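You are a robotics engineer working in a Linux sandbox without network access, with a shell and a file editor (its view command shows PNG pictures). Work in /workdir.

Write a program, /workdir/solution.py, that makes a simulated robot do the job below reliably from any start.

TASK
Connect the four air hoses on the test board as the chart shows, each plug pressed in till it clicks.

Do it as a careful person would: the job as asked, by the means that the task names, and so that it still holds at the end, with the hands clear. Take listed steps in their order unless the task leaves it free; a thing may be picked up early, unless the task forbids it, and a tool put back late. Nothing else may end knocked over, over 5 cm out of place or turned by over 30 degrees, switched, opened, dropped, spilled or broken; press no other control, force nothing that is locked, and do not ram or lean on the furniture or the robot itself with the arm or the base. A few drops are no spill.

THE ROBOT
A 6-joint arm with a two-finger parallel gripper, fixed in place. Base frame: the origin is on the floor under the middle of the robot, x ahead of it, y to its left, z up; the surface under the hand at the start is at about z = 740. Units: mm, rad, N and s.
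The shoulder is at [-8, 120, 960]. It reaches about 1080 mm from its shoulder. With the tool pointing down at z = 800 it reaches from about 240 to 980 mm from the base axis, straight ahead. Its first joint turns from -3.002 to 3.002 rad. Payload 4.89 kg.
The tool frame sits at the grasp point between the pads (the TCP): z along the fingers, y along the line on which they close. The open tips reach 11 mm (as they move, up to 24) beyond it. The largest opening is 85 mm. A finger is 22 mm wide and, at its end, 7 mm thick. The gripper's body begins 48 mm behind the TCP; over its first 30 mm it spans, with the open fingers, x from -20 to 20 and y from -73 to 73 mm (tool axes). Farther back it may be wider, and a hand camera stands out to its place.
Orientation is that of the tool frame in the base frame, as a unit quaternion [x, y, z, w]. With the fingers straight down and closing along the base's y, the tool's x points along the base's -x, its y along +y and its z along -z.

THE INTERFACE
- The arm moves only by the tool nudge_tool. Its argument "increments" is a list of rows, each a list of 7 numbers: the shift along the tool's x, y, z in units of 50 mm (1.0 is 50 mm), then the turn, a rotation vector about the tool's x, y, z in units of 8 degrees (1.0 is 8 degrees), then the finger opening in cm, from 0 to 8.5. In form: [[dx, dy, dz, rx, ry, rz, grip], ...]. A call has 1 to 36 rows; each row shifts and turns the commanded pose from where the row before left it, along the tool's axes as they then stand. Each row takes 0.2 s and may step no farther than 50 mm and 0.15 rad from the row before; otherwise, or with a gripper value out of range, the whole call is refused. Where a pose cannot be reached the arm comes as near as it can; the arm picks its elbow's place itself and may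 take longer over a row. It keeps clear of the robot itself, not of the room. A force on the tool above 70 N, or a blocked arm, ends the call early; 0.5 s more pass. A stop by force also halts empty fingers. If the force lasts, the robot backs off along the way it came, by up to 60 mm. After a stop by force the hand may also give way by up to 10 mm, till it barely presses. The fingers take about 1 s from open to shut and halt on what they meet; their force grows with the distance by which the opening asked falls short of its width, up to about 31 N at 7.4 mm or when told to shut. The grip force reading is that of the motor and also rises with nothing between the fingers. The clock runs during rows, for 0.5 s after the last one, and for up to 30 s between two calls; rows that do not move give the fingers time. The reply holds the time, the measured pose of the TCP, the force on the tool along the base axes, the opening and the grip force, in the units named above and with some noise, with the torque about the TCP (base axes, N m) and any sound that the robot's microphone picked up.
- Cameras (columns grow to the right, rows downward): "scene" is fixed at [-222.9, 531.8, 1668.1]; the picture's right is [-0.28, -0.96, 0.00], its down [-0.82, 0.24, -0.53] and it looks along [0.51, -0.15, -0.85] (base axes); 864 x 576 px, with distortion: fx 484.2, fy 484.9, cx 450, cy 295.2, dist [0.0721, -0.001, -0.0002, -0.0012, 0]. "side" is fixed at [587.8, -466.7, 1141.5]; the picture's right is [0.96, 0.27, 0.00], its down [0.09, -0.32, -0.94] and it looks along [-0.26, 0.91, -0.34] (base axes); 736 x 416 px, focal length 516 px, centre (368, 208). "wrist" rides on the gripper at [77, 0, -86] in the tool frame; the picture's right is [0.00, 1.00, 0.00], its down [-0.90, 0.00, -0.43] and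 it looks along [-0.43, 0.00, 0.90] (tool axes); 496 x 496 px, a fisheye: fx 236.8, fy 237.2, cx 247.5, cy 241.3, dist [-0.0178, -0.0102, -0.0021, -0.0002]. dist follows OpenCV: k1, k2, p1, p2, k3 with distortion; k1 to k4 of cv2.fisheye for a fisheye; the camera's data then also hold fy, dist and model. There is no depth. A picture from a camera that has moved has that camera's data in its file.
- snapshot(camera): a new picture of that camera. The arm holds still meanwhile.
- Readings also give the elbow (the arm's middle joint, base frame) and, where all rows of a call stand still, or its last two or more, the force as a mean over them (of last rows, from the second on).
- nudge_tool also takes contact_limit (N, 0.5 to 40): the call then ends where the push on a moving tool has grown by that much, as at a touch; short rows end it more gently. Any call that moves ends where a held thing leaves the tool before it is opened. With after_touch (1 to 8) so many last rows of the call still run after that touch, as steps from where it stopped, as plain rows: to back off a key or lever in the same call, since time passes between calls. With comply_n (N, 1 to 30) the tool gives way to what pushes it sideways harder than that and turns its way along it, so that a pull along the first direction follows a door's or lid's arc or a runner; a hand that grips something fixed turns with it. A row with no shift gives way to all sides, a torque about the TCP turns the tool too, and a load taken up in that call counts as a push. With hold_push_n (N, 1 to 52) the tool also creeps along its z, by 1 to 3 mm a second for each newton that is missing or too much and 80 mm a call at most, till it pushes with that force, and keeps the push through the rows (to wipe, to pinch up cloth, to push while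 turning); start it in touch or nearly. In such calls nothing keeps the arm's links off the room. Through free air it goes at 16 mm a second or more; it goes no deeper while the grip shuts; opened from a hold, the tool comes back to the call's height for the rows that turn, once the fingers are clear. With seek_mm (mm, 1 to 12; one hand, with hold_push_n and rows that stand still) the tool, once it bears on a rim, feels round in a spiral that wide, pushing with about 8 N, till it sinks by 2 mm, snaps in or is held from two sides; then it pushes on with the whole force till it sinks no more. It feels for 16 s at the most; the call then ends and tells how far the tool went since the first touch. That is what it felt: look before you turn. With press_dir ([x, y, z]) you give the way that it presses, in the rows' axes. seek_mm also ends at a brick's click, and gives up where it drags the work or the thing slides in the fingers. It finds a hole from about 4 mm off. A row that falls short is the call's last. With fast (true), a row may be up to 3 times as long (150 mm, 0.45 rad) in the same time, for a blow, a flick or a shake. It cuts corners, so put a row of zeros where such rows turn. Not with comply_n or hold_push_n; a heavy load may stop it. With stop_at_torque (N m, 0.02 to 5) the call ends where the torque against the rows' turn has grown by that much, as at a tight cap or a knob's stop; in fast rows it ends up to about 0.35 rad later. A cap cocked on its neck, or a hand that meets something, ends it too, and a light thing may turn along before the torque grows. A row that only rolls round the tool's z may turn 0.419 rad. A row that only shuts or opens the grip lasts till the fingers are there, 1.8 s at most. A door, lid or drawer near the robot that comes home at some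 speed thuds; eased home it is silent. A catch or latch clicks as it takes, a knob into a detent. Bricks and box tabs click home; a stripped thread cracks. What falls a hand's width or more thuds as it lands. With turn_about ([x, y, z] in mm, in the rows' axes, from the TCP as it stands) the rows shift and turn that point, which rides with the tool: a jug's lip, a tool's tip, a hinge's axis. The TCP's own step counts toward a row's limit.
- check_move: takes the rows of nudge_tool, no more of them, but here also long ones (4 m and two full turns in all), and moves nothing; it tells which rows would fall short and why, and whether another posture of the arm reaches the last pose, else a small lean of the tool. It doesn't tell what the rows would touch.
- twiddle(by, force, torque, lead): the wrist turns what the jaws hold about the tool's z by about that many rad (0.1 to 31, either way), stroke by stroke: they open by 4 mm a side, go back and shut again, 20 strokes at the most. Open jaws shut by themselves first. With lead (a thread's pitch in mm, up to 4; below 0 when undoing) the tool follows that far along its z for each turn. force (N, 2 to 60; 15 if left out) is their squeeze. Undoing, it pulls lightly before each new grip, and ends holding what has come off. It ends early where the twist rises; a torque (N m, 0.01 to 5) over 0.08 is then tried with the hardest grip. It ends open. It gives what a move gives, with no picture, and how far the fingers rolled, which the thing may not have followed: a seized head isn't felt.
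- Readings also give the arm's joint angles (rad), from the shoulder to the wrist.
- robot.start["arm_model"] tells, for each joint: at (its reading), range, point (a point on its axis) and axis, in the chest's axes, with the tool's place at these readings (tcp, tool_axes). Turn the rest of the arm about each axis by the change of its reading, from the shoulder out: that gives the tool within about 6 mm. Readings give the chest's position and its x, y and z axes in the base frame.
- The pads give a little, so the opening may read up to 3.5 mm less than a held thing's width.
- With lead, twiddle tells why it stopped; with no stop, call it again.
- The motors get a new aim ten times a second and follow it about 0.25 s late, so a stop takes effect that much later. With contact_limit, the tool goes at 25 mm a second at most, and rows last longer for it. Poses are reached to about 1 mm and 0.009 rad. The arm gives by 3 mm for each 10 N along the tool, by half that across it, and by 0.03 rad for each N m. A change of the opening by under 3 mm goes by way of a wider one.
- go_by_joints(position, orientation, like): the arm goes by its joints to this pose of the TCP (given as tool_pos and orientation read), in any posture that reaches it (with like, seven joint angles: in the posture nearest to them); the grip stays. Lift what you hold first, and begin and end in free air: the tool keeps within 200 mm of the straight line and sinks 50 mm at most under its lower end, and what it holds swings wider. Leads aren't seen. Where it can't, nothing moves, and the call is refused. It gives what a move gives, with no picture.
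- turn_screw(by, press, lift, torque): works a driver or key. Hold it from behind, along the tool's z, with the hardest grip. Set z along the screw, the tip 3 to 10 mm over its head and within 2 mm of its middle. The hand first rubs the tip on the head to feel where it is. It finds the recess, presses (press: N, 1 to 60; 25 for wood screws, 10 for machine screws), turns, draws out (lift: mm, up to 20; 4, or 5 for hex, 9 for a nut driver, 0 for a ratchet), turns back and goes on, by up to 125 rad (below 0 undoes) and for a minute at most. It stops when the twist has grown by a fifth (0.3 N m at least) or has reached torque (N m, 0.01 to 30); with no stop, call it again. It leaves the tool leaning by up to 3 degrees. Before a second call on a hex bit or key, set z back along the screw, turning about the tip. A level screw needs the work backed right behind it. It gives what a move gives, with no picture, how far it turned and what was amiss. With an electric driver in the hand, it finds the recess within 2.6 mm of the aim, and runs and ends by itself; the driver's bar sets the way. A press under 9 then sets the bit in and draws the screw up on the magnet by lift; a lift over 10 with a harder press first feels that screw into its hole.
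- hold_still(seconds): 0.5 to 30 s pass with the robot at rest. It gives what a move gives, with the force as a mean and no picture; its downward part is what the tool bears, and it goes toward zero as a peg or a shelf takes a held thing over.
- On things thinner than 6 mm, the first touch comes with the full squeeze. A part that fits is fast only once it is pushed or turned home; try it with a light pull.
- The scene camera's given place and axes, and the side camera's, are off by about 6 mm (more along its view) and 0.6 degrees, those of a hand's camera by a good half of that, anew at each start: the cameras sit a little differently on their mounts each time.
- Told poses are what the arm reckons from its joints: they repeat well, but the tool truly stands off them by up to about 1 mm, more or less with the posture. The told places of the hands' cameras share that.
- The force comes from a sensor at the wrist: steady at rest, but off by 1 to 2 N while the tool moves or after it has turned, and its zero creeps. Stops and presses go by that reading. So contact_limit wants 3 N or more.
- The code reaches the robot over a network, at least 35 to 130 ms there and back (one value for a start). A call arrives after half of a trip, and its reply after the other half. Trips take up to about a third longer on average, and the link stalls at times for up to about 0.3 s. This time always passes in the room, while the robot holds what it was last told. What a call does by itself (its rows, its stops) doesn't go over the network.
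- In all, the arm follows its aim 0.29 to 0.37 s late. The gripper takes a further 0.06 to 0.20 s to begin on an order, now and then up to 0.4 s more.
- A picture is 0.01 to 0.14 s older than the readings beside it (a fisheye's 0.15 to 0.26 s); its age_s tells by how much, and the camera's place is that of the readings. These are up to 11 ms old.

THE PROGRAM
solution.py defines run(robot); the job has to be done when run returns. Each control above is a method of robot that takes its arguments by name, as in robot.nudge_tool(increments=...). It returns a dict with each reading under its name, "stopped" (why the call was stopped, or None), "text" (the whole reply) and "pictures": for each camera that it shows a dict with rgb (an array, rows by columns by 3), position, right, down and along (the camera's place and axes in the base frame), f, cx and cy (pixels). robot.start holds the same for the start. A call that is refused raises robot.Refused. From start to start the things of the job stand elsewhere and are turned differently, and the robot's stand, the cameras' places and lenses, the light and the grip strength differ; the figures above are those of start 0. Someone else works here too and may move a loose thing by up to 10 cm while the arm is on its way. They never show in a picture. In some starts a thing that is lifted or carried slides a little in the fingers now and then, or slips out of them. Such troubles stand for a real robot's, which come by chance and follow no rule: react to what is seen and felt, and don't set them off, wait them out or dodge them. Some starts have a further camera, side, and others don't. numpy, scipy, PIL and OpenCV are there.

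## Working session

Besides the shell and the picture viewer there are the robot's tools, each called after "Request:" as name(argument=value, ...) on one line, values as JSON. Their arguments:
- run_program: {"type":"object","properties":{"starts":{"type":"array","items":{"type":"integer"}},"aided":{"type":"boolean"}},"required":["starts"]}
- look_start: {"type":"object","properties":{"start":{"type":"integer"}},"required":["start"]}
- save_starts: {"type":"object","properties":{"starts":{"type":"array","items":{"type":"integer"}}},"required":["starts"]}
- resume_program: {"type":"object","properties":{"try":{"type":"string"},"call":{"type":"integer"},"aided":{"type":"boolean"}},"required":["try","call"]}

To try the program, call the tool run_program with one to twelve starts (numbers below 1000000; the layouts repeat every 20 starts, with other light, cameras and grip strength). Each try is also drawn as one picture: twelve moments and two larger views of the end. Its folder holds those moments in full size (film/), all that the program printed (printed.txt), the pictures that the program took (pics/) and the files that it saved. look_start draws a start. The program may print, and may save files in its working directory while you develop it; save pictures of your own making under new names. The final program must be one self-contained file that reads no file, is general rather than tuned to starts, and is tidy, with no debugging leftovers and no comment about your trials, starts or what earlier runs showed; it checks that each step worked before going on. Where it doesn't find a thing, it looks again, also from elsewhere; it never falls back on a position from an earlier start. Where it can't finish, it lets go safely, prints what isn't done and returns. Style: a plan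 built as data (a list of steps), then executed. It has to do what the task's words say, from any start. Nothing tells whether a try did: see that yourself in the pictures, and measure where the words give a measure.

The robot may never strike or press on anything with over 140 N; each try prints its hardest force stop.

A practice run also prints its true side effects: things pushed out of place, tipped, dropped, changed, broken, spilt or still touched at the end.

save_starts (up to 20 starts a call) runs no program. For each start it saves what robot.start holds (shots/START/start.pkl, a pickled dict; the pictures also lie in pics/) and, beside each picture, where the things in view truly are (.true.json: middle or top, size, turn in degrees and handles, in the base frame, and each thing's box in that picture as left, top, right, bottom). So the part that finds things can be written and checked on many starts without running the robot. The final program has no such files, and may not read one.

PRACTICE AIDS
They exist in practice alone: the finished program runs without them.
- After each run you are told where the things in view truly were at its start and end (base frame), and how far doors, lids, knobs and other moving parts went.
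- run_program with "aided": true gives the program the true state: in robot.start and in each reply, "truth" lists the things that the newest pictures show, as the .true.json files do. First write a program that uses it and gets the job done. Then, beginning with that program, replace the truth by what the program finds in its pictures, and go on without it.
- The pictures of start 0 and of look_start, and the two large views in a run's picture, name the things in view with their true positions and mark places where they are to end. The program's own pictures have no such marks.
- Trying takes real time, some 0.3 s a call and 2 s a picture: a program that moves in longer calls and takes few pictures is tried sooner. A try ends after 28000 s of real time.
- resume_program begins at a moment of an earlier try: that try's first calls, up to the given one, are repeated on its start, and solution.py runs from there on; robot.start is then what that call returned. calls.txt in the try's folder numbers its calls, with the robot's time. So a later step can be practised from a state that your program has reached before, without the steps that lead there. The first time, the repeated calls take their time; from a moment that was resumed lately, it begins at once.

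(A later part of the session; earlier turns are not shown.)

```bash
cd /workdir && cat src/07_planner.py
```

```text
# ---------------------------------------------------------------- choosing poses

Grasp = namedtuple("Grasp", "pose held lean opening cost")
Around = namedtuple("Around", "plugs strands", defaults=((), np.zeros((0, 3))))

# With the upper arm farther back or the elbow more bent than this, the arm would meet the robot's body.
LEAST_LEAN, MOST_BEND = -0.19, 2.64

TIP_OVER_PORT = 4.0
LEANS, BEST_LEAN = np.radians([40, 45, 50, 55, 60]), np.radians(50)
ANY_LEANS = np.radians([-30, -15, 0, 15, 30, 45, 60])

# A hose with one end seated draws its other plug to within this reach of the port.
HOSE_REACH = 300.0
# Held this high, a hose hangs clear of the bench, its free plug this far behind the fingers.
HANG_HEIGHT, HANG_BEHIND, HANG_OVER_BOARD = 450.0, 75.0, 110.0
# (distance from the port, height) of the hand as it lays a hanging hose down, keeping it taut.
LAYING_ARC = [(300, HANG_HEIGHT), (300, 405), (185, 365), (85, 290), (0, 250)]


def grasp_pose(plug, lean, skew=0.0, roll=0.0, higher=0.0):
    """The tool pose that takes a plug from behind, leaning over its hose, and the plug as it is then held."""
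    down = turn(roll * plug.nose) @ unit(across(-UP - 0.01, plug.nose))
    ahead = turn(skew * down) @ plug.nose
    cos, sin, tip = np.cos(lean), np.sin(lean), pad_tip(16)
    R = frame(cos * down + sin * ahead, cos * ahead - sin * down)
    nose, below = np.array([cos, 0, sin]), np.array([-sin, 0, cos])
    depth = 11 * abs(sin) + tip * cos - (BODY_FLAT - 1 - higher)
    along = 11 * cos + tip * sin + TIP_OVER_PORT - BODY_HALF if lean > 0.6 else tip * sin
    held = Plug(depth * below + along * nose, nose)
    return Pose(plug.centre - R @ held.centre, R), held


def holding(held, plug, toward):
    """The tool pose that brings a held plug into the given pose, the fingers pointing as near toward as can be."""
    R = frame(plug.nose, toward) @ frame(held.nose, UP).T
    return Pose(plug.centre - R @ held.centre, R)


def seat_pose(held, port, facing):
    """The tool pose in which a held plug sits home in a port."""
    return holding(held, Plug(port + BODY_HALF * UP, -UP), facing)


def displaced(held, tip_shift, tilt):
    """A held plug after it has slid and tipped between the pads, so that its tip lies farther from the camera.

    A small shift is put down half to sliding and half to tipping; tilt is added to that.
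    """
    tilt += (tip_shift - np.clip(tip_shift / 2, -1.8, 1.8)) / (NOSE_TIP + GRIP_BEHIND)
    nose = turn([0, -tilt, 0]) @ held.nose
    return Plug(held.centre + NOSE_TIP * (held.nose - nose) + tip_shift * np.cross(held.nose, [0, 1, 0]), nose)


def backed(pose, distance):
    return shifted(pose, -distance * pose.R[:, 2])


def placed(points, poses):
    """Points of the tool frame at each of the poses."""
    return np.array([points @ pose.R.T + pose.p for pose in poses])


def laying_arc(foot, way):
    return [Pose(foot + out * way + up * UP, frame(-UP, -way)) for out, up in LAYING_ARC]


def laid_plug(foot, way):
    """How the free plug lies after its hose has been laid out from a port."""
    return Plug(foot + HOSE_REACH * way + BODY_FLAT * UP, way)


def cheapest(options):
    """The options that can be done, by rising cost; each begins with its cost."""
    return sorted((option for option in options if np.isfinite(option[0])), key=lambda option: option[0])


class Planner:
    """Judges tool poses by how clear the arm stays and how freely its joints can move."""

    def __init__(self, room, hoses, arm):
        self.room, self.hoses, self.arm, self.kin = room, hoses, arm, arm.kin
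        self.bad_spots = []

    def posture(self, poses):
        return self.kin.solve(np.array([pose.p for pose in poses]), np.array([pose.R for pose in poses]))

    def awkwardness(self, poses):
        """For each pose, from 0 to 2, how near the joints are to their limits; infinite where they can't do it."""
        joints, limits = self.posture(poses)[0], self.kin.limits
        spare = np.minimum.reduce([*(joints - limits[:, 0]).T, *(limits[:, 1] - joints).T, np.sin(joints[:, 4]) - 0.2,
                                   joints[:, 2] - 0.3, 2.5 * (joints[:, 1] - LEAST_LEAN), 2.5 * (MOST_BEND - joints[:, 2])])
        return np.where(spare > 0.05, 2 * ramp(-spare, -0.35, -0.05), np.inf)

    def gaps(self, poses, opening, extra=()):
        """For each pose, the gap around the hand and the arm."""
        at, spheres = self.posture(poses)[1], hand_spheres(opening)
        hand = self.room.gap(placed(spheres[:, :3], poses), extra) - spheres[:, 3]
        forearm = at["knuckle"] + (self.kin.elbow_side - self.kin.wrist_side) * at["side"]
        links = np.stack([at["wrist"], at["knuckle"], (at["wrist"] + at["knuckle"]) / 2, forearm,
                          (forearm + at["knuckle"]) / 2, 0.75 * forearm + 0.25 * at["elbow"]], 1)
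        arm = self.room.gap(np.nan_to_num(links)) - np.array([68, 68, 50, 68, 55, 55])
        return np.minimum(hand.min(1), arm.min(1))

    def costs(self, courses, opening, extra=()):
        """A cost for each course of poses (all of one length): infinite where it can't be done."""
        poses = sum(courses, [])
        gap = self.gaps(poses, opening, extra).reshape(len(courses), -1).min(1)
        awkward = self.awkwardness(poses).reshape(len(courses), -1).max(1)
        return np.where(gap > 1, 4 * ramp(-gap, -14, 0) ** 2 + awkward, np.inf)

    def pad_gaps(self, poses, opening, extra=()):
        return self.room.gap(placed(pad_points(opening), poses), extra).min(1)

    @staticmethod
    def pinches(poses, opening, strands):
        """For each pose, whether the finger tips would meet a hose on the bench as they close."""
        tips = np.array([(x, side * y, pad_tip(16)) for x in (-11, -5, 0, 5, 11) for side in (-1, 1)
                         for y in np.linspace(9, opening / 2 + 7, 5)])
        if not len(strands):
            return np.zeros(len(poses), bool)
        tips = placed(tips, poses)
        near = cKDTree(strands[:, :2]).query(tips[..., :2], k=2)[0][..., -1] < 3.5
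        return np.any(near & (tips[..., 2] < strands[0, 2] + 1.5), 1)

    def grasps(self, plug, leans, around=Around()):
        """The ways to take a plug, the best first."""
        extra = [plug_solid(other, self.room.board.origin[2]) for other in around.plugs]
        rolls = [0.0] if abs(plug.nose[2]) < 0.4 else np.arange(-5, 7) * np.pi / 6
        ways = list(itertools.product(leans, (0, -0.14, 0.14, -0.28, 0.28), rolls, (0.0, 1.5, 3.0)))
        poses, helds = zip(*(grasp_pose(plug, *way) for way in ways))
        found = []
        for opening in (34.0, 25.0, 21.0):
            costs = self.costs([[shifted(pose, rise * UP) for rise in (0, 25, 60, 110)] for pose in poses], opening, extra)
            costs += 5 * self.pinches(poses, opening, around.strands) + ((34 - opening) / 9) ** 2
            costs += ramp(-self.pad_gaps([shifted(pose, 3 * UP) for pose in poses], opening + 3, extra), -3, 0)
            pads = np.minimum.reduce([self.pad_gaps([shifted(pose, rise * UP) for pose in poses], width, extra)
                                      for width, rise in ((opening, 0), (opening, 12), (17, 0))])
            for (lean, skew, _, higher), pose, held, cost, pad in zip(ways, poses, helds, costs, pads):
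                if pad > -0.3 and np.isfinite(cost) and 16 + 34 * abs(skew) < opening - 3:
                    found.append(Grasp(pose, held, lean, opening, cost + 16 * skew ** 2 + 0.55 * higher ** 2))
        return sorted(found, key=lambda grasp: grasp.cost)

    def twists(self, start, poses):
        """A cost for how far the wrist rolls, and so twists the hose, from the start to each pose."""
        joints = self.posture([start] + poses)[0]
        return 0.12 * np.nan_to_num(joints[1:, 5] - joints[0, 5]) ** 2

    def facings(self, held, start, port, trail):
        """(cost, direction) for the ways to stand over a port; the hose should trail away from the hand."""
        ways = [heading(angle) for angle in np.arange(36) * np.pi / 18]
        seats = [seat_pose(held, self.room.board.port(port), way) for way in ways]
        costs = self.costs([[seat, shifted(seat, 45 * UP), backed(seat, 35), shifted(backed(seat, 35), 70 * UP)]
                            for seat in seats], 28)
        costs += self.twists(start, seats) + [0.7 * angle_between(way, trail) ** 2 for way in ways]
        return cheapest(zip(costs, ways))

    def deliveries(self, grasps, port, trail):
        """(cost, grasp, facing) for the ways to take a plug and to put it into a port, the best first."""
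        found = []
        for lean in LEANS:
            for grasp in [grasp for grasp in grasps if grasp.lean == lean][:2]:
                found += [(grasp.cost + cost + 2 * abs(lean - BEST_LEAN), grasp, facing)
                          for cost, facing in self.facings(grasp.held, grasp.pose, port, trail)[:2]]
        return cheapest(found)

    def ease_of_taking(self, plug, around=Around()):
        """The cost of the best usual grasp of a plug."""
        return min([grasp.cost for grasp in self.grasps(plug, [BEST_LEAN], around)] + [np.inf])

    def raised(self, pose, height):
        """The pose at least so high over the bench, and as much nearer to or farther from the robot as the arm needs."""
        p, shifts = np.r_[pose.p[:2], max(pose.p[2], self.room.board.origin[2] + height)], np.arange(-240, 181, 15)
        poses = [Pose(p + shift * unit(across(p - self.kin.base, UP)), pose.R) for shift in shifts]
        return poses[np.argmin(10 * np.maximum(self.awkwardness(poses), 1.3) + np.abs(shifts) / 30)]

    def crossing(self, a, b, height):
        """Waypoints from over one pose to over another, bent around the robot where need be."""
        a, b = self.raised(a, height), self.raised(b, height)
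        return [a] + [self.raised(pose, height) for pose in self.kin.between(a, b, step=100, swivel=0.55)]

    def clearance(self, start, waypoints):
        """The least gap along a route, up to 25 mm; near its ends less is asked. Negative where it can't be done."""
        try:
            poses = self.arm.route(start, waypoints, step=25, swivel=0.1)
        except Trouble:
            return -np.inf
        gap, awkward = self.gaps(poses, self.arm.grip), self.awkwardness(poses)
        from_start, from_end = (length(np.array([pose.p for pose in poses]) - end.p) for end in (start, poses[-1]))
        if np.isinf(awkward[from_start > 40]).any():
            return -np.inf
        return min(25.0, np.min(gap + np.where(from_start < 120, 25, 0) + np.where(from_end < 120, 0.3 * (122 - from_end), 0)))

    def route(self, start, goal, heights, setting_off=0.0):
        """Waypoints to the goal, over the first of the heights at which the arm keeps well clear.

        A route that begins where the arm is now is checked with the robot too.
        """
        best = (0.0, None)
        for height in heights:
            with suppress(Trouble):
                waypoints = self.crossing(shifted(start, setting_off), goal, height) + [goal]
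                clearance = self.clearance(start, waypoints)
                if clearance > best[0] and (start is not self.arm.aim or self.arm.can_reach(*waypoints)):
                    best = (clearance, waypoints)
            if best[0] >= 25:
                break
        if best[1] is None:
            raise Trouble("there is no free way for the arm")
        return best[1]

    def crowding(self, spot, colour):
        """A cost for leaving a plug near those of other hoses, or where the fingers could not get at one before."""
        others = [plug.centre for other in COLOURS if other != colour for plug in self.room.loose[other]]
        return 6 * max([ramp(-length((other - spot)[:2]), -80, -35) for other in others + self.bad_spots] + [0])

    def layings(self, colour, ports, source):
        """(cost, port, direction): how to lay a hose out from a port so that its other plug can be taken well."""
        room, board, found = self.room, self.room.board, []
        loops = [np.linspace(*map(board.port, room.seats(other)), 12) for other in COLOURS if len(room.seats(other)) == 2]
        for port, angle in itertools.product(ports, np.arange(72) * np.pi / 36):
            way, foot = heading(angle), room.foot(board.port(port))
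            line = foot + np.linspace(0, HOSE_REACH + HANG_BEHIND, 16)[:, None] * way
            (u, v, _), (far_u, far_v, _) = board.local([foot + HOSE_REACH * way, line[-1]])
            if abs(u) > 245 and abs(far_u) < 480 and -100 < far_v < 170:
                cost = 4 * self.hoses.clutter(line[11:14], colour).mean() + self.hoses.clutter(line[14:], colour).mean()
                cost += self.crowding(foot + (HOSE_REACH - 10) * way, colour)
                cost += 2 * (u * board.local(source)[0] < 0) + ramp(-abs(u), -275, -245) + ramp(-far_v, 75, 100)
                cost += sum(3 * ramp(-cKDTree(line[:, :2]).query(loop[:, :2])[0], -110, 0).mean() for loop in loops)
                found.append((cost + self.costs([laying_arc(foot, way)], 16)[0], port, way))
        found = [entry for port in ports for entry in [entry for entry in cheapest(found) if entry[1] == port][:5]]
        return cheapest((cost + self.ease_of_taking(laid_plug(room.foot(board.port(port)), way)), port, way)
                        for cost, port, way in found)

    def laying_route(self, start, port, way, goal):
        """Waypoints that lift a hose till it hangs, and lay it down along the way on their course to the goal."""
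        board = self.room.board
        arc = laying_arc(self.room.foot(board.port(port)), way)
        u, v, _ = board.local(start.p)
        place = Pose(board.world([np.clip(u, -380, 380), np.clip(v, 20, 60), 0]), frame(-UP, start.R[:, 0]))
        over = self.crossing(place, arc[0], HANG_HEIGHT)
        hanging = np.abs(board.local(placed(np.array([-HANG_BEHIND, 0, 0]), over))[:, 0])
        over = [self.raised(pose, HANG_HEIGHT + HANG_OVER_BOARD * ramp(-u, -300, -220)) for pose, u in zip(over, hanging)]
        waypoints = over + arc[1:] + [shifted(goal, 45 * UP), goal]
        if self.clearance(start, waypoints) < 3:
            raise Trouble("there is no free way to lay the hose out")
        return waypoints

    def resting_places(self, colour, held, source):
        """(pose, plug): where a held plug whose hose comes from the source may be laid down, the best first."""
        room, found, nose = self.room, [], across(self.arm.aim.R @ held.nose, UP)
        ring = 38 * np.array([heading(angle) for angle in np.arange(12) * np.pi / 6])
        spots = room.board.world([(u, v, 0) for u in np.arange(-400, 401, 20) for v in np.arange(-90, 141, 15)])
        for spot, clutter in zip(spots, self.hoses.clutter(spots, colour)):
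            spot[2], away = room.support(spot), across(spot - source, UP)
            if 150 < length(away) < HOSE_REACH + 30 and np.abs(room.gap(spot + ring + 4 * UP) - 4).max() < 0.6:
                cost = 3 * clutter + self.crowding(spot, colour)
                cost += abs(length(away) - 280) / 80 + ramp(-room.board.local(spot)[1], 50, 110)
                for yaw in (0, 0.6, -0.6):
                    plug = Plug(spot + BODY_FLAT * UP, turn(yaw * UP) @ unit(away))
                    found.append((cost + abs(yaw) + 0.6 * angle_between(plug.nose, nose), plug))
        places = []
        for cost, plug in cheapest(found)[:30]:
            pose = holding(held, plug, -UP)
            pose = shifted(pose, max(0.5, 1 - self.pad_gaps([pose], 16)[0]) * UP)
            cost += self.costs([[pose, shifted(pose, 50 * UP)]], 34)[0] + self.ease_of_taking(plug)
            places.append((cost, pose, plug))
        return [place[1:] for place in cheapest(places)]
```

```bash
cd /workdir && cat src/09_job.py
```

```text
# ---------------------------------------------------------------- handling plugs

LOW_CARRY, HIGH_CARRY = (180, 230, 280, 130), (250, 210, 290, 170)
PLUG_GRIP = (12.5, 17.6)
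RIM_HEIGHT, HOVER_HEIGHT = 12.2, 34.0
TUG_FORCE, SNAG_FORCE, FEEL_FORCE, PRESS_FORCE = 7.0, 9.0, 7.0, 26.0
# Where the tip of a held plug may be, ahead of and beside the place at which it is expected.
TIP_GUESSES = [(-0.8, 0), (-3.6, 0), (2, 0), (-6.4, 0), (-9.2, 0), (-0.8, 2.5), (-0.8, -2.5), (-0.8, 0), (4.8, 0)]
TILT_GUESSES = [0.0, 0.07, -0.07]


class Hand:
    """Takes plugs, carries them, presses them into ports and lays them down."""

    def __init__(self, arm, eyes):
        self.arm, self.eyes, self.room, self.planner = arm, eyes, eyes.room, eyes.planner
        self.colour = self.held = None
        self.facings = {}

    def check_grip(self):
        if self.arm.opening < PLUG_GRIP[0]:
            raise Trouble(f"the {self.colour} plug has slipped out of the fingers", 0.4)

    def lower(self, goal):
        """Goes down to the goal or till something is in the way. Tells how far short it stays."""
        for _ in range(4):
            before = self.arm.pose.p
            if self.arm.move(goal, rest=1, contact_limit=8) or length(self.arm.pose.p - before) < 1.5:
                break
        return length(self.arm.pose.p - goal.p)

    def close_on(self, colour, pose, held):
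        """Goes the last bit to a grasp and shuts the fingers on the plug."""
        arm, opening = self.arm, self.arm.grip
        if self.lower(pose) > 3.2:
            raise Trouble(f"the fingers met something beside the {colour} plug")
        short = (pose.p - arm.pose.p) @ arm.pose.R * [1, 0, 1]
        arm.set_grip(0)
        if not PLUG_GRIP[0] < arm.opening < PLUG_GRIP[1]:
            arm.set_grip(opening)
            raise Trouble(f"the fingers did not close on the {colour} plug alone")
        self.colour, self.held = colour, Plug(held.centre + short, held.nose)

    def take(self, colour, plug, grasp):
        """Takes a loose plug, following it if it shifts as the hand comes down on its hose."""
        arm, pose = self.arm, grasp.pose
        arm.grip = grasp.opening
        self.eyes.go(shifted(pose, 35 * UP))
        for _ in range(3):
            arm.settle(shifted(pose, 16 * UP))
            now = self.eyes.confirm(colour, plug)
            if length(now.centre - plug.centre) < 2.5 and angle_between(now.nose, plug.nose) < 0.13:
                break
            swing = turn((bearing(now.nose) - bearing(plug.nose)) * UP)
            pose, plug = Pose(now.centre + swing @ (pose.p - plug.centre), swing @ pose.R), now
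            if np.isinf(self.planner.costs([[pose]], grasp.opening)[0]):
                raise Trouble(f"the {colour} plug has moved", 0.7)
        self.close_on(colour, pose, grasp.held)
        self.eyes.hoses.forget(colour)
        self.eyes.phantoms.clear()
        self.room.loose[colour] = [mate for mate in self.room.loose[colour] if length(mate.centre - plug.centre) > 30]
        self.carry([shifted(arm.aim, 40 * UP)])

    def note_drag(self):
        """Reckons where the held hose has drawn its other plug to."""
        hand, loose = self.arm.pose.p, self.room.loose
        foot = self.room.foot(hand) + BODY_FLAT * UP
        reach = np.interp(hand[2] - foot[2], [0, 250, HANG_HEIGHT], [HOSE_REACH + 90, HOSE_REACH, HANG_BEHIND])
        loose[self.colour] = [mate if length(mate.centre - foot) < reach else
                              Plug(foot + reach * unit(mate.centre - foot), unit(mate.centre - foot))
                              for mate in loose[self.colour]]

    def carry(self, waypoints):
        """Goes slowly through the waypoints with a plug, and does not pull on a hose that has caught.

        The force reading drifts as the tool turns, so each call turns it only a little.
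        """
        arm, stops = self.arm, []
        poses = arm.route(arm.aim, waypoints, step=25, swivel=0.09)
        while poses:
            count = 1 + len(list(itertools.takewhile(lambda pose: smallest_turn(arm.aim.R, pose.R) < 0.35, poses[1:12])))
            rest = [] if poses[count:] else 2 * poses[-1:]
            if not arm.follow(arm.route(arm.aim, poses[:1], 25, 0.09) + poses[1:count] + rest, contact_limit=TUG_FORCE):
                stops.append(arm.aim)
                count = int(np.argmin([apart(pose, arm.aim) for pose in poses[:count]]))
            self.note_drag()
            self.check_grip()
            if length(arm.force) > SNAG_FORCE or (len(stops) > 2 and apart(stops[-1], stops[-3]) < 30):
                raise Trouble(f"the {self.colour} hose has caught on something", 1.5)
            poses = poses[count:]
        arm.aim = arm.pose

    def route(self, start, colour, held, port, facing, laying):
        """The waypoints that bring a held plug over its port; with laying, the hose is laid out that way first."""
        hover = shifted(seat_pose(held, self.room.board.port(port), facing), HOVER_HEIGHT * UP)
        if laying is not None:
            return self.planner.laying_route(start, port, laying, hover)
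        from_edge = max(-20 - self.room.board.local(start.p)[1], 0) * self.room.board.v
        return self.planner.route(start, hover, HIGH_CARRY if self.room.seats(colour) else LOW_CARRY, from_edge)

    def press(self, seat, unloaded, limit):
        """Goes down by small steps, yielding sideways, till the plug snaps in or pushes back with the limit."""
        arm, touched, snaps = self.arm, False, self.arm.times_heard("snap")
        for _ in range(30):
            force, off = arm.force - unloaded, arm.pose.p - seat.p
            if force[2] > limit or arm.times_heard("snap") > snaps or off[2] < -7:
                break
            touched = touched or length(force) > 2.5
            aside = 0.8 * arm.give(across(force, UP)) if touched else -0.7 * across(off, UP)
            arm.move(shifted(arm.aim, aside - (2.0 if off[2] > RIM_HEIGHT + 2.5 else 1.3) * UP), rest=3)
            self.check_grip()
        return arm.pose.p[2] - seat.p[2]

    def probe(self, seat):
        """Feels for a port's mouth with the plug's tip, and presses the plug in if it finds it. Tells whether it did."""
        arm, snaps = self.arm, self.arm.times_heard("snap")
        arm.settle(shifted(seat, (RIM_HEIGHT + 6) * UP))
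        arm.wait()
        unloaded = arm.force
        height = self.press(seat, unloaded, FEEL_FORCE)
        for depth, force in ((3.5, PRESS_FORCE / 2), (5.2, PRESS_FORCE)):
            if height < RIM_HEIGHT - depth and arm.times_heard("snap") == snaps:
                height = self.press(seat, unloaded, force)
        arm.move(shifted(arm.aim, arm.give(arm.force - unloaded - 3 * UP)), rest=3)
        return height < RIM_HEIGHT - 5.2

    def insert(self, port, facing):
        """Presses the held plug into a port till it clicks. One that sticks on its way in is tried at another tilt."""
        arm, place, snaps = self.arm, self.room.board.port(port), self.arm.times_heard("snap")
        self.held = held_plug(self.eyes.sight(), self.colour, self.held)
        for ahead, beside in TIP_GUESSES:
            for tilt in TILT_GUESSES:
                seat = seat_pose(displaced(self.held, ahead, tilt), place + beside * np.cross(UP, facing), facing)
                entered = self.probe(seat)
                if arm.times_heard("snap") > snaps:
                    self.room.seated[port], self.facings[port] = self.colour, facing
                    return self.let_go(28, 35)
                arm.move(shifted(arm.aim, (seat.p[2] + RIM_HEIGHT + 6 - arm.pose.p[2]) * UP), step=4, rest=1)
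                self.check_grip()
                if not entered:
                    break
            else:
                raise Trouble(f"the {self.colour} plug sticks in {port} and does not click")
        raise Trouble(f"the {self.colour} plug does not find the mouth of {port}")

    def unplug(self, port, height=0.0):
        """Takes hold of the plug that stands in a port, so high over its seat, and draws it out. Tells the facing."""
        arm, room, place = self.arm, self.room, self.room.board.port(port)
        held = grasp_pose(Plug(place, heading(0)), BEST_LEAN)[1]
        for _, facing in self.planner.facings(held, arm.aim, port, self.facings[port])[:6]:
            pose = seat_pose(held, place + (height + 1) * UP, facing)
            if arm.can_reach(shifted(pose, 150 * UP), pose):
                arm.grip = 30.0
                self.eyes.go(backed(pose, 40))
                arm.settle(backed(pose, 30))
                self.close_on(room.seated[port], pose, held)
                arm.move(shifted(arm.aim, (HOVER_HEIGHT - height) * UP), step=3, rest=2)
                self.check_grip()
                del room.seated[port]
                return facing
        raise Trouble(f"the fingers cannot get at the plug in {port}")

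    def let_go(self, opening, back):
        arm = self.arm
        arm.set_grip(opening)
        self.colour = self.held = None
        arm.aim = arm.pose
        arm.move(backed(arm.aim, back), shifted(backed(arm.aim, back), 70 * UP), step=20, rest=1)

    def lay_down(self):
        """Lays the held plug on a free spot, in a way that suits the next grasp."""
        arm, room, colour = self.arm, self.room, self.colour
        ends = [room.board.port(port) for port in room.seats(colour)] + [plug.centre for plug in room.loose[colour]]
        for pose, plug in self.planner.resting_places(colour, self.held, (ends + [room.board.origin])[0])[:6]:
            if arm.can_reach(shifted(pose, LOW_CARRY[0] * UP), pose):
                self.carry(self.planner.route(arm.aim, shifted(pose, 25 * UP), LOW_CARRY))
                self.lower(pose)
                room.loose[colour] = room.loose[colour][:1 - len(room.seats(colour))] + [plug]
                self.let_go(30, 0)
                return
        raise Trouble(f"there is no free place for the {colour} plug")

    def put_down(self):
        """Lets go of whatever is held, as low as the hand can get from where it is."""
        arm, colour = self.arm, self.colour
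        if arm.opening > 2:
            poses = [shifted(arm.aim, -depth * UP) for depth in np.arange(0.0, 600, 10)]
            free = np.isfinite(self.planner.costs([[pose] for pose in poses], 30)) & (self.planner.pad_gaps(poses, 30) > 12)
            arm.move(poses[max(np.argmin(free) - 1, 0)], contact_limit=TUG_FORCE)
        self.room.loose[colour] = self.room.loose[colour][:1 - len(self.room.seats(colour))] + [Plug(arm.pose.p, -UP)]
        self.let_go(30, 0)

    def get_clear(self):
        """After a trouble: frees the hand and rises."""
        arm = self.arm
        arm.aim = arm.pose
        with suppress(Trouble):
            if self.held and arm.opening > PLUG_GRIP[0]:
                self.lay_down()
        with suppress(Trouble):
            if self.held:
                self.put_down()
            arm.move(self.planner.raised(arm.aim, 130), step=15, rest=1)


# ---------------------------------------------------------------- the job

Step = namedtuple("Step", "action args")
Way = namedtuple("Way", "cost grasp port facing laying")

# How much trouble a hose may give before it is laid out anew, and a step before it is left for later.
PATIENCE, ENDURANCE = 3.0, 8.0
LAYING_COST, WORST_COST = 3.5, 14.0
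# Carried straight to a port, a hose draws its other plug to somewhere between these distances from it.
DIRECT_REACHES = (275.0, 230.0)


class Job:
    """The steps of the job. Each first sees what is left of it, so that it can be repeated."""

    def __init__(self, robot):
        self.arm = Arm(robot)
        self.eyes = Eyes(self.arm)
        self.hand = self.room = self.planner = None
        self.ports, self.order, self.proud = {}, [], {}
        self.failed_grasps, self.setbacks = [], 0.0

    def survey(self):
        """Finds the board, the chart and the hoses. Hoses go first that have a port near their side of the board."""
        self.eyes.find_board()
        self.ports = self.eyes.find_chart()
        self.eyes.find_hoses()
        self.room, self.planner, self.hand = self.eyes.room, self.eyes.planner, Hand(self.arm, self.eyes)

        def depth(colour):
            sides = [np.sign(self.room.board.local(plug.centre)[0]) for plug in self.room.loose[colour]]
            return min([-side * PORTS[port][0] for side in sides for port in self.ports[colour]] + [np.inf])

        self.order = sorted(COLOURS, key=depth)

    def remaining(self):
        """The steps that are left to do."""
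        steps = [Step(self.reseat, (port,)) for port in self.proud]
        return steps + [Step(self.connect, (colour, ends)) for colour in self.order for ends in (1, 2)
                        if len(self.room.seats(colour)) < ends]

    def approaches(self, colour, plug):
        """(cost, port, trail, laying) for where a plug may go, and how its hose then trails.

        The first plug of a hose is carried straight to its port only if the second can stay where it lies.
        """
        room, board, ports = self.room, self.room.board, self.ports[colour]
        if room.seats(colour):
            return [(0.0, port, board.port(seat) - board.port(port), None)
                    for port, seat in (ports, ports[::-1]) if port not in room.seated]
        layings = self.planner.layings(colour, ports, plug.centre)
        found = [(LAYING_COST + cost, port, way, way) for end in ports
                 for cost, port, way in [laying for laying in layings if laying[1] == end][:2]]
        mates = [other for other in room.loose[colour] if length(other.centre - plug.centre) > 20]
        for mate, port in itertools.product([] if self.eyes.hoses.crossed(colour) else mates[:1], ports):
            trail = across(mate.centre - board.port(port), UP)
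            if 150 < length(trail) < HOSE_REACH + 50:
                drags = [max(length(trail) - reach, 0) for reach in DIRECT_REACHES]
                costs = [self.planner.ease_of_taking(Plug(mate.centre - drag * unit(trail), mate.nose), self.around(mate))
                         for drag in drags]
                found.append((np.mean(np.minimum(costs, 8)) + np.mean(drags) / 50 + 0.7 * (port in VALVE_PORTS),
                              port, trail, None))
        return cheapest(found)[:5]

    def around(self, plug):
        return Around([other for colour in COLOURS if len(self.room.seats(colour)) < 2
                       for other in self.room.loose[colour] if length(other.centre - plug.centre) > 12])

    def grudge(self, grasp):
        """A cost for being like grasps that have failed."""
        return sum(1 + 2.5 * (smallest_turn(grasp.pose.R, pose.R) < 0.06)
                   for pose in self.failed_grasps if length(pose.p - grasp.pose.p) < 20)

    def ways(self, colour, plug, around):
        """The ways to bring this plug into a port, the best first."""
        grasps = sorted((grasp._replace(cost=grasp.cost + self.grudge(grasp))
                         for grasp in self.planner.grasps(plug, LEANS, around)), key=lambda grasp: grasp.cost)
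        return cheapest(Way(cost + more, grasp, port, facing, laying)
                        for cost, port, trail, laying in self.approaches(colour, plug)
                        for more, grasp, facing in self.planner.deliveries(grasps, port, trail))

    def feasible(self, colour, way):
        """Whether the arm can get through all of a way."""
        lifted = shifted(way.grasp.pose, 40 * UP)
        try:
            self.planner.route(self.arm.aim, lifted, TRAVEL_HEIGHTS)
            route = self.hand.route(lifted, colour, way.grasp.held, way.port, way.facing, way.laying)
        except Trouble:
            return False
        return self.arm.can_reach(shifted(lifted, 60 * UP), way.grasp.pose, *route, shifted(route[-1], -HOVER_HEIGHT * UP))

    def take(self, colour, plug, grasp):
        self.failed_grasps.append(grasp.pose)
        self.hand.take(colour, plug, grasp)

    def plug_in(self, colour, port, facing, laying):
        """Brings the held plug into its port, and notes where that leaves the hose's other end."""
        room, hand, foot = self.room, self.hand, self.room.foot(self.room.board.port(port))
        hand.carry(hand.route(self.arm.aim, colour, hand.held, port, facing, laying))
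        if laying is not None:
            room.loose[colour] = [laid_plug(foot, laying)]
        hand.insert(port, facing)
        self.failed_grasps, self.setbacks = [], 0.0

    def deliver(self, colour):
        """Brings a loose plug into a port; one that cannot be taken well for that is laid elsewhere instead."""
        def effort(plug):
            failures = sum(length(pose.p - plug.centre) < 45 for pose in self.failed_grasps)
            remote = length(plug.centre - self.arm.kin.base) / 300
            return min([way.cost for way in self.ways(colour, plug, self.around(plug))] + [WORST_COST]) + failures + remote

        plugs = self.eyes.search(colour)
        plug, around = self.eyes.examine(colour, min(plugs, key=effort) if plugs[1:] else plugs[0])
        self.arm.grip = 34.0
        for way in self.ways(colour, plug, around)[:12]:
            if way.cost < WORST_COST and self.feasible(colour, way):
                self.take(colour, plug, way.grasp)
                return self.plug_in(colour, way.port, way.facing, way.laying)
        grasps = self.planner.grasps(plug, ANY_LEANS, around)
        for grasp in sorted(grasps, key=lambda grasp: grasp.cost + self.grudge(grasp) + abs(grasp.lean))[:8]:
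            if self.arm.can_reach(shifted(grasp.pose, 100 * UP), grasp.pose):
                self.take(colour, plug, grasp)
                self.hand.lay_down()
                raise Trouble(f"the {colour} plug had to be laid down for a better grasp")
        self.failed_grasps += 3 * [Pose(plug.centre, np.eye(3))]
        self.planner.bad_spots.append(plug.centre)
        raise Trouble(f"the fingers cannot get at the {colour} plug", PATIENCE)

    def start_over(self, colour):
        """Draws the seated end of a hose out again, and lays the hose out anew."""
        self.setbacks = 0.0
        self.hand.unplug(self.room.seats(colour)[0])
        here = self.arm.aim
        for _, port, laying in self.planner.layings(colour, self.ports[colour], here.p):
            for _, facing in self.planner.facings(self.hand.held, here, port, laying)[:2]:
                try:
                    self.hand.route(here, colour, self.hand.held, port, facing, laying)
                except Trouble:
                    continue
                return self.plug_in(colour, port, facing, laying)
        raise Trouble(f"there is no room to lay the {colour} hose out")

    def connect(self, colour, ends):
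        """Works on a hose till so many of its ends are seated."""
        while len(self.room.seats(colour)) < ends:
            if self.setbacks >= PATIENCE and self.room.seats(colour):
                self.start_over(colour)
            else:
                self.deliver(colour)

    def reseat(self, port):
        """Presses in anew a plug that has come up from its seat."""
        if port in self.proud:
            self.hand.insert(port, self.hand.unplug(port, self.proud.pop(port)))

    def inspect(self):
        """Looks at every plug that was pressed in."""
        for port, height in self.eyes.inspect().items():
            if np.isinf(height):
                self.room.loose[self.room.seated.pop(port)] = []
            elif height >= PROUD_HEIGHT:
                self.proud[port] = height

    def withdraw(self):
        self.eyes.look(self.room.board.origin, 450, self.room.board.v)

    def execute(self, plan):
        """Does the steps in their order; a step that goes wrong is tried again."""
        for step in plan:
            self.failed_grasps, self.setbacks, endured = [], 0.0, 0.0
            while endured < ENDURANCE:
                try:
                    step.action(*step.args)
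                    break
                except Trouble as trouble:
                    print(f"{step.action.__name__}{list(step.args)}: {trouble}")
                    self.setbacks, endured = self.setbacks + trouble.weight, endured + trouble.weight
                    if self.hand:
                        self.hand.get_clear()


def run(robot):
    job = Job(robot)
    job.execute([Step(job.survey, ())])
    if not job.hand:
        print("Not done: no hose is connected, as the board or its chart was not found.")
        return
    left = np.inf
    while 0 < len(job.remaining()) < left:
        left = len(job.remaining())
        job.execute(job.remaining() + [Step(job.inspect, ())])
    job.execute([Step(job.withdraw, ())])
    open_ports = [f"{colour} to {port}" for colour in COLOURS for port in job.ports[colour]
                  if port not in job.room.seated or port in job.proud]
    print("Not done: " + ", ".join(open_ports) if open_ports else "All four hoses are connected.")
```

```bash
cd /workdir && cat src/08_eyes.py && cat dev/t9.py && cat dev/log.py && cat dev/sum.py && cat dev/ed.py
```

```text
# ---------------------------------------------------------------- looking around

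TRAVEL_HEIGHTS = (280, 330, 400, 480, 220, 170)
SAFE_Z = BENCH_Z + 320
PROUD_HEIGHT = 6.0

# What to look at on the board, from how far, turned from v by how much, and how far leaning.
BOARD_TOUR = [((-150, 40, 0), 330, 1.3, 0.0), ((-330, 20, 0), 330, 0.0, 0.0), ((-40, 70, 53), 230, -0.6, 0.5),
              ((0, 280, 130), 330, 0.0, 0.8), ((40, 70, 53), 230, 0.6, 0.5), ((150, 40, 0), 330, -1.3, 0.0),
              ((330, 20, 0), 330, 0.0, 0.0)]
CHART_TOUR = [((0, 280, 130), 420, 0.0, 0.6), ((-80, 280, 130), 380, -0.3, 0.7), ((80, 280, 130), 380, 0.3, 0.7)]
SEARCH_PLACES = [(u, v, 0) for u in (-400, -210, 0, 210, 400) for v in (-50, 130)]


class Eyes:
    """Takes the wrist camera to where it can see, and keeps what it has learnt about the room."""

    def __init__(self, arm):
        self.arm = arm
        self.board = self.white = self.room = self.hoses = self.planner = None
        self.views, self.phantoms = [], []

    def tour_view(self, place, distance, yaw, lean):
        self.arm.move(self.arm.gaze(self.board.world(place), distance, turn(yaw * UP) @ self.board.v, lean), rest=2)
        self.arm.aim = self.arm.pose
        return self.arm.picture()

    def find_board(self):
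        """Finds the board roughly, then measures it and the camera's mount from several sides."""
        arm = self.arm
        score, self.board = max((spot_board(View(picture)) for picture in arm.robot.start["pictures"].values()),
                                key=lambda found: found[0])
        arm.move(Pose(np.r_[arm.aim.p[:2], max(arm.aim.p[2], SAFE_Z)], arm.aim.R))
        for swing in (0.8, 0.0, 1.6, -0.8, None):
            if score > 5:
                arm.move(shifted(arm.gaze(self.board.world([0, 40, PORT_HEIGHT]), 300, self.board.v), 80 * UP))
                self.views = [self.tour_view((0, 40, PORT_HEIGHT), 300, 0.0, 0.0)]
                score, self.board = spot_board(self.views[0])
                if score > 4.5 and self.measure_board():
                    return
            if swing is not None:
                arm.move(shifted(arm.aim, 60 * UP), arm.gaze(520 * heading(swing) + BENCH_Z * UP, 480, heading(swing)),
                         rest=2)
                score, self.board = spot_board(arm.picture())
        raise Trouble("the board is not to be seen")

    def measure_board(self):
        arm, marks = self.arm, BoardMarks()
        self.board, arm.mount, agreeing = marks.fit(self.views, self.board, np.zeros(6), 12)
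        if agreeing[0] < 5:
            return False
        for stop in BOARD_TOUR:
            self.views.append(self.tour_view(*stop))
            self.board, arm.mount, _ = marks.fit(self.views, self.board, arm.mount, 7)
        self.board, arm.mount, agreeing = marks.fit(self.views, self.board, arm.mount, 2.5)
        self.white = white_of(self.views[0], self.board)
        return sum(agreeing) >= 30

    def find_chart(self):
        """Reads the chart, from other places too if need be. Gives the two ports of each colour."""
        ahead = max(self.views, key=lambda view: view.R[:, 2] @ self.board.v)
        for view in itertools.chain([ahead], (self.tour_view(*stop) for stop in CHART_TOUR)):
            try:
                chart, ports = read_chart(view, self.board, self.white)
            except Trouble:
                continue
            self.room = Room(self.board, chart, self.arm.kin)
            self.hoses = HoseMap(self.room)
            self.planner = Planner(self.room, self.hoses, self.arm)
            return ports
        raise Trouble("the chart cannot be read")

    def find_hoses(self):
        sights = [Sight(view, self.white, self.room) for view in self.views if view.tool.R[2, 2] < -0.95]
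        for sight in sights:
            self.hoses.note(sight)
        for colour in COLOURS:
            self.room.loose[colour] = [plug for _, plug in find_plugs(sights, colour, self.room)[:2]]

    def go(self, goal):
        """Takes the empty hand to a pose, high over all that stands on the bench."""
        arm = self.arm
        if not arm.move(*self.planner.route(arm.aim, goal, TRAVEL_HEIGHTS), rest=2, step=36):
            raise Trouble("the hand was stopped on its way")
        arm.aim = arm.pose

    def sight(self):
        return Sight(self.arm.picture(), self.white, self.room)

    def look(self, target, distance, facing, lean=0.0):
        """A sight of the target, with the hand as nearly facing that way as the room allows."""
        arm = self.arm
        ways = list(itertools.product((0, 0.35, -0.35, 0.7, -0.7, 1.1, -1.1, 1.6, -1.6, 2.2, -2.2), (1, 0.5), (0, 50, 110)))
        poses = [arm.gaze(target, distance + farther, turn(yaw * UP) @ facing, lean * share)
                 for yaw, share, farther in ways]
        poses, ideals = [self.planner.raised(pose, 0) for pose in poses], poses
        eyes = placed(arm.camera.p, poses)
        lines = target + unit(eyes - target)[:, None] * np.arange(22, 160, 8)[:, None]
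        costs = self.planner.costs([[pose] for pose in poses], 85) + 4 * (self.room.gap(lines).min(1) < 4)
        costs += [1.2 * abs(yaw) + 2 * (1 - share) + farther / 35 for yaw, share, farther in ways]
        costs += [length(pose.p - ideal.p) / 15 for pose, ideal in zip(poses, ideals)]
        arm.grip = 85.0
        for _, pose in cheapest(zip(costs, poses))[:3]:
            with suppress(Trouble):
                self.go(pose)
                return self.sight()
        raise Trouble("the camera cannot get there")

    def search(self, colour):
        """The loose plugs of a colour: looks where they were last, then all over the bench."""
        room, sights = self.room, []
        last = np.mean([plug.centre for plug in room.loose[colour]] or [self.board.origin], 0)
        for place in [last] + sorted(self.board.world(SEARCH_PLACES), key=lambda place: length(place - last)):
            with suppress(Trouble):
                sights.append(self.look(room.foot(place), 380, self.board.v))
                self.hoses.note(sights[-1])
                found = [plug for _, plug in find_plugs(sights[-3:], colour, room)
                         if all(length(plug.centre - phantom) > 20 for phantom in self.phantoms)]
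                if found:
                    room.loose[colour] = found[:2 - len(room.seats(colour))]
                    return room.loose[colour]
        self.phantoms.clear()
        raise Trouble(f"no loose {colour} plug is to be seen", 4)

    def examine(self, colour, rough):
        """The exact pose of a plug, from close by on both sides, and what lies around it."""
        room, side = self.room, unit(np.cross(UP, rough.nose + 0.01))
        sights = [self.look(rough.centre, 190, facing, 0.6)
                  for facing in sorted((side, -side), key=lambda facing: -facing @ self.board.v)]
        found = [plug_at(sights, colour, rough.centre, room)]
        if found[0][0] < 0.3:
            found = [entry for entry in find_plugs(sights, colour, room, 3) if length(entry[1].centre - rough.centre) < 50]
        if not found:
            self.phantoms.append(rough.centre)
            raise Trouble(f"the {colour} plug is not where it seemed to be", 0.5)
        plug = found[0][1]
        rest_z = room.support(plug.centre) + BODY_FLAT
        if abs(plug.centre[2] - rest_z) < 1.5 and abs(plug.nose[2]) < 0.05:
            plug = Plug(np.r_[plug.centre[:2], rest_z], unit(across(plug.nose, UP)))
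        others = [other for tint in COLOURS for _, other in find_plugs(sights, tint, room, 3)]
        return plug, Around([other for other in others if 12 < length(other.centre - plug.centre) < 200],
                            strands_beside(sights, plug, room))

    def confirm(self, colour, plug):
        """With the open hand right over a plug: how it lies now."""
        glimpses, axes = [Glimpse(self.sight(), colour, plug.centre)], frame(plug.nose, UP + 0.01)
        now = fit_plug(glimpses, plug, lambda trial: np.r_[(trial.centre - plug.centre) @ axes * [5, 0.2, 0.2],
                                                           60 * (trial.nose @ axes[:, 0])])
        seen, visible = glimpses[0].evidence(now)[0]
        if seen < 0.4 * visible or length(now.centre - plug.centre) > 20 or angle_between(now.nose, plug.nose) > 0.7:
            raise Trouble(f"the {colour} plug has moved", 0.7)
        return now

    def inspect(self):
        """For each filled port, how far its plug stands above the seat; infinite where it is gone.

        A plug that does not seem to be seated is looked at again from close by.
        """
        board, bare, sights, heights = self.board, Room(self.board, self.room.chart, self.arm.kin), [], {}

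        def add_sight(target, distance, yaw):
            with suppress(Trouble):
                sights.append(Sight(self.look(target, distance, turn(yaw * UP) @ board.v, 0.6).view, self.white, bare))

        for u, yaw in ((-110, -1.2), (-60, 0), (60, 0), (110, 1.2)):
            add_sight(board.world([u, 70, PORT_HEIGHT]), 370, yaw)
        if len(sights) < 2:
            raise Trouble("the ports cannot be seen from enough sides", 4)
        for port, colour in self.room.seated.items():
            for yaws in ((), (-0.7, 0.7), (-1.6, 0.0, 1.6)):
                for yaw in yaws:
                    add_sight(board.port(port), 290, yaw)
                heights[port] = standing_out(sights, colour, board.port(port))
                if heights[port] < PROUD_HEIGHT:
                    break
        return heights

exec(open('dev/lib.py').read())
import types
PO={'yellow':('PUSH OUT','B'),'blue':('PUSH IN','A'),'green':('CLAMP OPEN','D'),'red':('CLAMP SHUT','C')}
for d in sorted(glob.glob('runs/007*')+glob.glob('runs/012_start[0247]'),key=lambda s:int(s.split('start')[1])):
    b,vs,white,room,pl=world(d); t0=time.time()
    job=Job.__new__(Job); job.arm=pl.arm; job.room=room; job.planner=pl; job.ports=PO; job.failed_grasps=[]
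    e=job.eyes=Eyes(pl.arm); e.board,e.white,e.room,e.hoses,e.planner,e.views=b,white,room,pl.hoses,pl,vs[:8]; e.find_hoses(); job.hand=Hand(pl.arm,e)
    pl.arm.can_reach=lambda *a:True
    out=[]
    for c in ('yellow','green','red','blue'):
        W=cheapest((w.cost,w,p) for p in room.loose[c] for w in job.ways(c,p,job.around(p))[:12])
        k=next((i for i,(_,w,p) in enumerate(W) if job.feasible(c,w)),None)
        if k is None: out.append('%s NONE(%d,%d)'%(c,len(room.loose[c]),len(W)))
        else:
            _,w,p=W[k]; out.append('%s%s #%d %.1f %s %s'%(c[0],'X'*int(pl.hoses.crossed(c)),k,w.cost,w.port[-4:],'direct' if w.laying is None else b.local(b.port(w.port)+300*w.laying)[:2].round()))
        for port in PO[c]: room.seated[port]=c
        room.loose[c]=[]; pl.hoses.forget(c)
    print(d[14:],' | '.join(out),'%.0fs'%(time.time()-t0))


# ---- development logging
import pickle, time, functools, traceback
np.set_printoptions(precision=1,suppress=True,linewidth=220)
class G: job=None; robot=None; f=None; stack=["run"]
def LOG(*a):
    if G.f is None: G.f=open('log.txt','w')
    print('[%d t%.0f]'%(G.robot.calls,G.robot.last['clock']),*a,file=G.f,flush=True)
def loc(p):
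    b=G.job.eyes.board
    return b.local(p) if b is not None else np.asarray(p)
def show(x):
    b=G.job.eyes.board
    if isinstance(x,Plug):
        if length(x.centre)<100: return 'Held(%s lean %.1f skew %.1f)'%(x.centre,np.degrees(np.arctan2(x.nose[2],x.nose[0])),np.degrees(x.nose[1]))
        return 'Plug(%s %d° p%.1f)'%(loc(x.centre),np.degrees(bearing(x.nose@b.R)),np.degrees(np.arcsin(np.clip(x.nose[2],-1,1))))
    if isinstance(x,Grasp): return 'Grasp(lean %d open %d cost %.1f head %d)'%(round(np.degrees(x.lean)),x.opening,x.cost,np.degrees(bearing(x.pose.R[:,0]@b.R)))
    if isinstance(x,Around): return 'Around(%d plugs, %d strands)'%(len(x.plugs),len(x.strands))
    if isinstance(x,Pose): return 'Pose(%s)'%loc(x.p)
    if isinstance(x,np.ndarray) and x.shape==(3,) and abs(length(x)-1)<1e-3: return '%d°'%np.degrees(bearing(x@b.R))
    if isinstance(x,(list,tuple)): return '['+', '.join(show(y) for y in x[:4])+']'
    if isinstance(x,dict): return '{'+', '.join('%s:%s'%(k,show(v)) for k,v in x.items())+'}'
    if isinstance(x,(float,np.floating)): return '%.1f'%x
    if isinstance(x,(Sight,Step)): return type(x).__name__
    return str(x)
def truth(c=None):
    return ' '.join('%s%s y%d t%d'%(t['name'][0],loc(t['centre']).round().astype(int),(t['yaw']-45+180)%360-180,t['tilt']) for t in G.robot.truth or [] if t['name'].endswith(' plug') and t['name'].split()[0] in COLOURS and (c is None or t['name'].startswith(c)))
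class Logged:
    def __init__(s, robot):
        s._r=robot; s.start=robot.start; s.Refused=robot.Refused; s.n=0; s.last=robot.start; s.calls=0; s.truth=None
    def __getattr__(s, name):
        f=getattr(s._r,name)
        def call(**kw):
            rep=f(**kw); s.calls+=1
            if name=='snapshot':
                s.n+=1; cam=kw['camera']; tag=kw.get('tag') or next((t for t in G.stack[::-1] if t not in ('look','press','carry','lower','go')),'x')
                pickle.dump(dict(pic=dict(rep['pictures'][cam]),p=np.array(s.last['tool_pos']),R=Rotation.from_quat(s.last['orientation']).as_matrix(),opening=s.last['opening'],truth=rep.get('truth'),call=s.calls,tag=tag,seated=dict(G.job.room.seated) if G.job.room else {}),open(f's{s.calls:04d}_{cam}_{tag}.pkl','wb'))
                s.truth=rep.get('truth')
            elif name=='check_move':
                if rep.get('would fall short'): LOG('    check',rep['text'][:300].replace('\n',' '))
            else:
                s.last=rep
                if rep['stopped'] or rep.get('heard') or np.abs(rep['contact_force']).max()>25: LOG('    !',G.stack[-1],(rep['stopped'] or '').replace('the force on the tool changed by as much','TUG')[:40],rep.get('heard') or '',loc(rep['tool_pos']),'F',np.array(rep['contact_force']),rep['opening'])
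                if name=='nudge_tool' and not rep['stopped'] and ('short' in rep['text'] or 'reach' in rep['text']): LOG('    TEXT',rep['text'][:300].replace('\n',' '))
                if G.stack and G.stack[-1]=='press':
                    F=np.array(rep.get('mean force',rep['contact_force']))-G.zero; G.trace+=' %.1f:%.0f/%.0f'%(rep['tool_pos'][2]-G.seat.p[2],F[2],length(F[:2]))
            return rep
        return call
def trace(cls,name,before=False,after=None,quiet=False):
    f=getattr(cls,name)
    @functools.wraps(f)
    def g(self,*a,**k):
        G.stack.append(name)
        if name=='press': G.seat,G.zero,G.trace=a[0],a[1],''
        if before: LOG(' '*len(G.stack)+name,*[show(x) for x in a])
        try:
            r=f(self,*a,**k)
            if not quiet: LOG(' '*len(G.stack)+name,'->',show(r),after(self,*a) if after else '')
            return r
        except Trouble as e:
            if not getattr(e,'shot',0):
                e.shot=1; LOG(' '*len(G.stack)+name,'TROUBLE',e)
                for cam in ('wrist','scene'): G.stack.append('trouble'); G.robot.snapshot(camera=cam); G.stack.pop()
                LOG('   truth',truth())
            raise
        finally: G.stack.pop()
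    setattr(cls,name,g)
def cal(self,*a):
    e=G.job.eyes; pickle.dump((e.board.values,G.job.arm.mount,tuple(G.job.arm.camera),e.white,e.room.chart.values),open('cal.pkl','wb'))
    return '%s chart %s %s'%(e.board.values,loc(e.room.chart.origin),show(e.room.loose))
def scene(self,*a):
    G.robot.snapshot(camera='scene'); T=[t for t in G.robot.truth or [] if t['name'].endswith(' plug')]
    for port,c in G.job.room.seated.items():
        z=[loc(t['centre'])[2] for t in T if t['name'].startswith(c) and length(loc(t['centre'])[:2]-PORTS[port])<6]
        if T and (not z or z[0]>65.3): LOG('    ! SEAT',port,z)
    return truth(a[0]) if a else ''

trace(Job,'survey',after=cal); trace(Job,'connect',True,scene); trace(Job,'start_over',True); trace(Job,'reseat',True); trace(Job,'inspect',after=lambda s:scene(s)); trace(Job,'withdraw',quiet=True); trace(Job,'plug_in',True,quiet=True)
trace(Job,'feasible',after=lambda s,c,w:'cost %.1f %s'%(w.cost,w.port)); trace(Job,'deliver',quiet=True)
trace(Eyes,'search',after=lambda s,c:'crossed %d '%s.hoses.crossed(c)+truth(c)); trace(Eyes,'examine',after=lambda s,c,p:truth(c)); trace(Eyes,'confirm',after=lambda s,c,p:'from '+show(p)); trace(Eyes,'inspect'); trace(Eyes,'look',quiet=True); trace(Eyes,'go',quiet=True)
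trace(Hand,'take',True,lambda s,*a:'%s open %.1f'%(show(s.held),s.arm.opening)); trace(Hand,'insert',quiet=True); trace(Hand,'probe',quiet=True); trace(Hand,'carry',after=lambda s,g:'F %s open %.1f'%(s.arm.force,s.arm.opening))
trace(Hand,'press',after=lambda s,seat,*a:'%s | off %s open %.1f'%(G.trace,(s.arm.pose.p-seat.p)[:2],s.arm.opening)); trace(Hand,'lower'); trace(Hand,'lay_down',after=lambda s:show(s.room.loose)); trace(Hand,'put_down'); trace(Hand,'unplug',True); trace(Hand,'get_clear',quiet=True)
_held_plug=held_plug
def held_plug(sight,colour,held):
    r=_held_plug(sight,colour,held); d=r.centre-held.centre
    LOG('    held: axial %.1f side %.1f skew %.1f'%(d@held.nose,d[1],np.degrees(r.nose[1])),'expect',loc(sight.view.tool.p+sight.view.tool.R@(r.centre+3*r.nose)),truth(colour)); return r
_init=Job.__init__
def init(self,robot):
    G.robot=Logged(robot); G.job=self; _init(self,G.robot)
Job.__init__=init
import sys,glob,re
for d in sum((sorted(glob.glob(f'/workdir/runs/{a}*'),key=lambda s:int(s.split('start')[1])) for a in sys.argv[1:]),[]):
    try: L=open(d+'/log.txt').read().split('\n')
    except Exception: continue
    out=[]; lasttr=None; lastn=0; rims=0
    for l in L:
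        m=re.match(r'\[(\d+) t(\d+)\] +(.*)',l)
        if not m: continue
        n,t,s=m.groups()
        if rims and not s.startswith('press') and not s.startswith('! press'): out.append('rim*%d'%rims); rims=0
        if s.startswith('plug_in ') and 'TROUBLE' not in s:
            w=s.split(); out.append('| '+w[1][0]+':'+w[-3]+('' if w[-1]=='None' else '~'))
        elif s.startswith('start_over ') and '->' not in s and 'TROUBLE' not in s: out.append('OVER@'+n)
        elif s.startswith('take ->'): o=float(s.split()[-1]); out.append('' if 15.5<o<16.5 else 'o%.1f'%o)
        elif s.startswith('held:'):
            a=float(s.split()[2]); out.append('' if abs(a)<2 else 'ax%.1f'%a)
        elif s.startswith('press ->') and float(s.split()[2])>8.7: rims+=1
        elif 'TROUBLE' in s:
            w=s.split('TROUBLE')[1].strip().replace('the ','')
            if w!=lasttr or int(n)>lastn+3: out.append('<%s@%s %s>'%(s.split()[0],n,w))
            lasttr=w; lastn=int(n)
        elif s.startswith('!') and 'snap' not in s:
            out.append('{%s %s@%s}'%(s.split()[1],' '.join(re.findall(r'TUG|thud|pop|blocked|SEAT.*',s)) or s[2:60],n))
        elif s.startswith('check') or s.startswith('TEXT'): out.append(s[:5]+'@'+n)
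        elif s.startswith('inspect -> {'): out.append('| '+' '.join(x.split(':')[0][-4:].strip()+':'+x.split(':')[1] for x in s[12:-2].split(', ') if not abs(float(x.split(':')[1].strip('} ')))<2.1))
    print(d.split('/')[-1],'t'+t,' '.join(x for x in out if x),'\n')
def sub(f,a,b):
    import glob
    f=glob.glob('/workdir/src/0%s*'%f)[0] if str(f).isdigit() else '/workdir/'+f
    s=open(f).read(); assert s.count(a)==1,(f,a,s.count(a))
    open(f,'w').write(s.replace(a,b))
def between(f,a,b,new):
    import glob
    f=glob.glob('/workdir/src/0%s*'%f)[0] if str(f).isdigit() else '/workdir/'+f
    s=open(f).read(); assert s.count(a)==1,(f,a,s.count(a)); i=s.index(a); j=s.index(b,i+1) if b else len(s)
    open(f,'w').write(s[:i]+new+s[j:])
```

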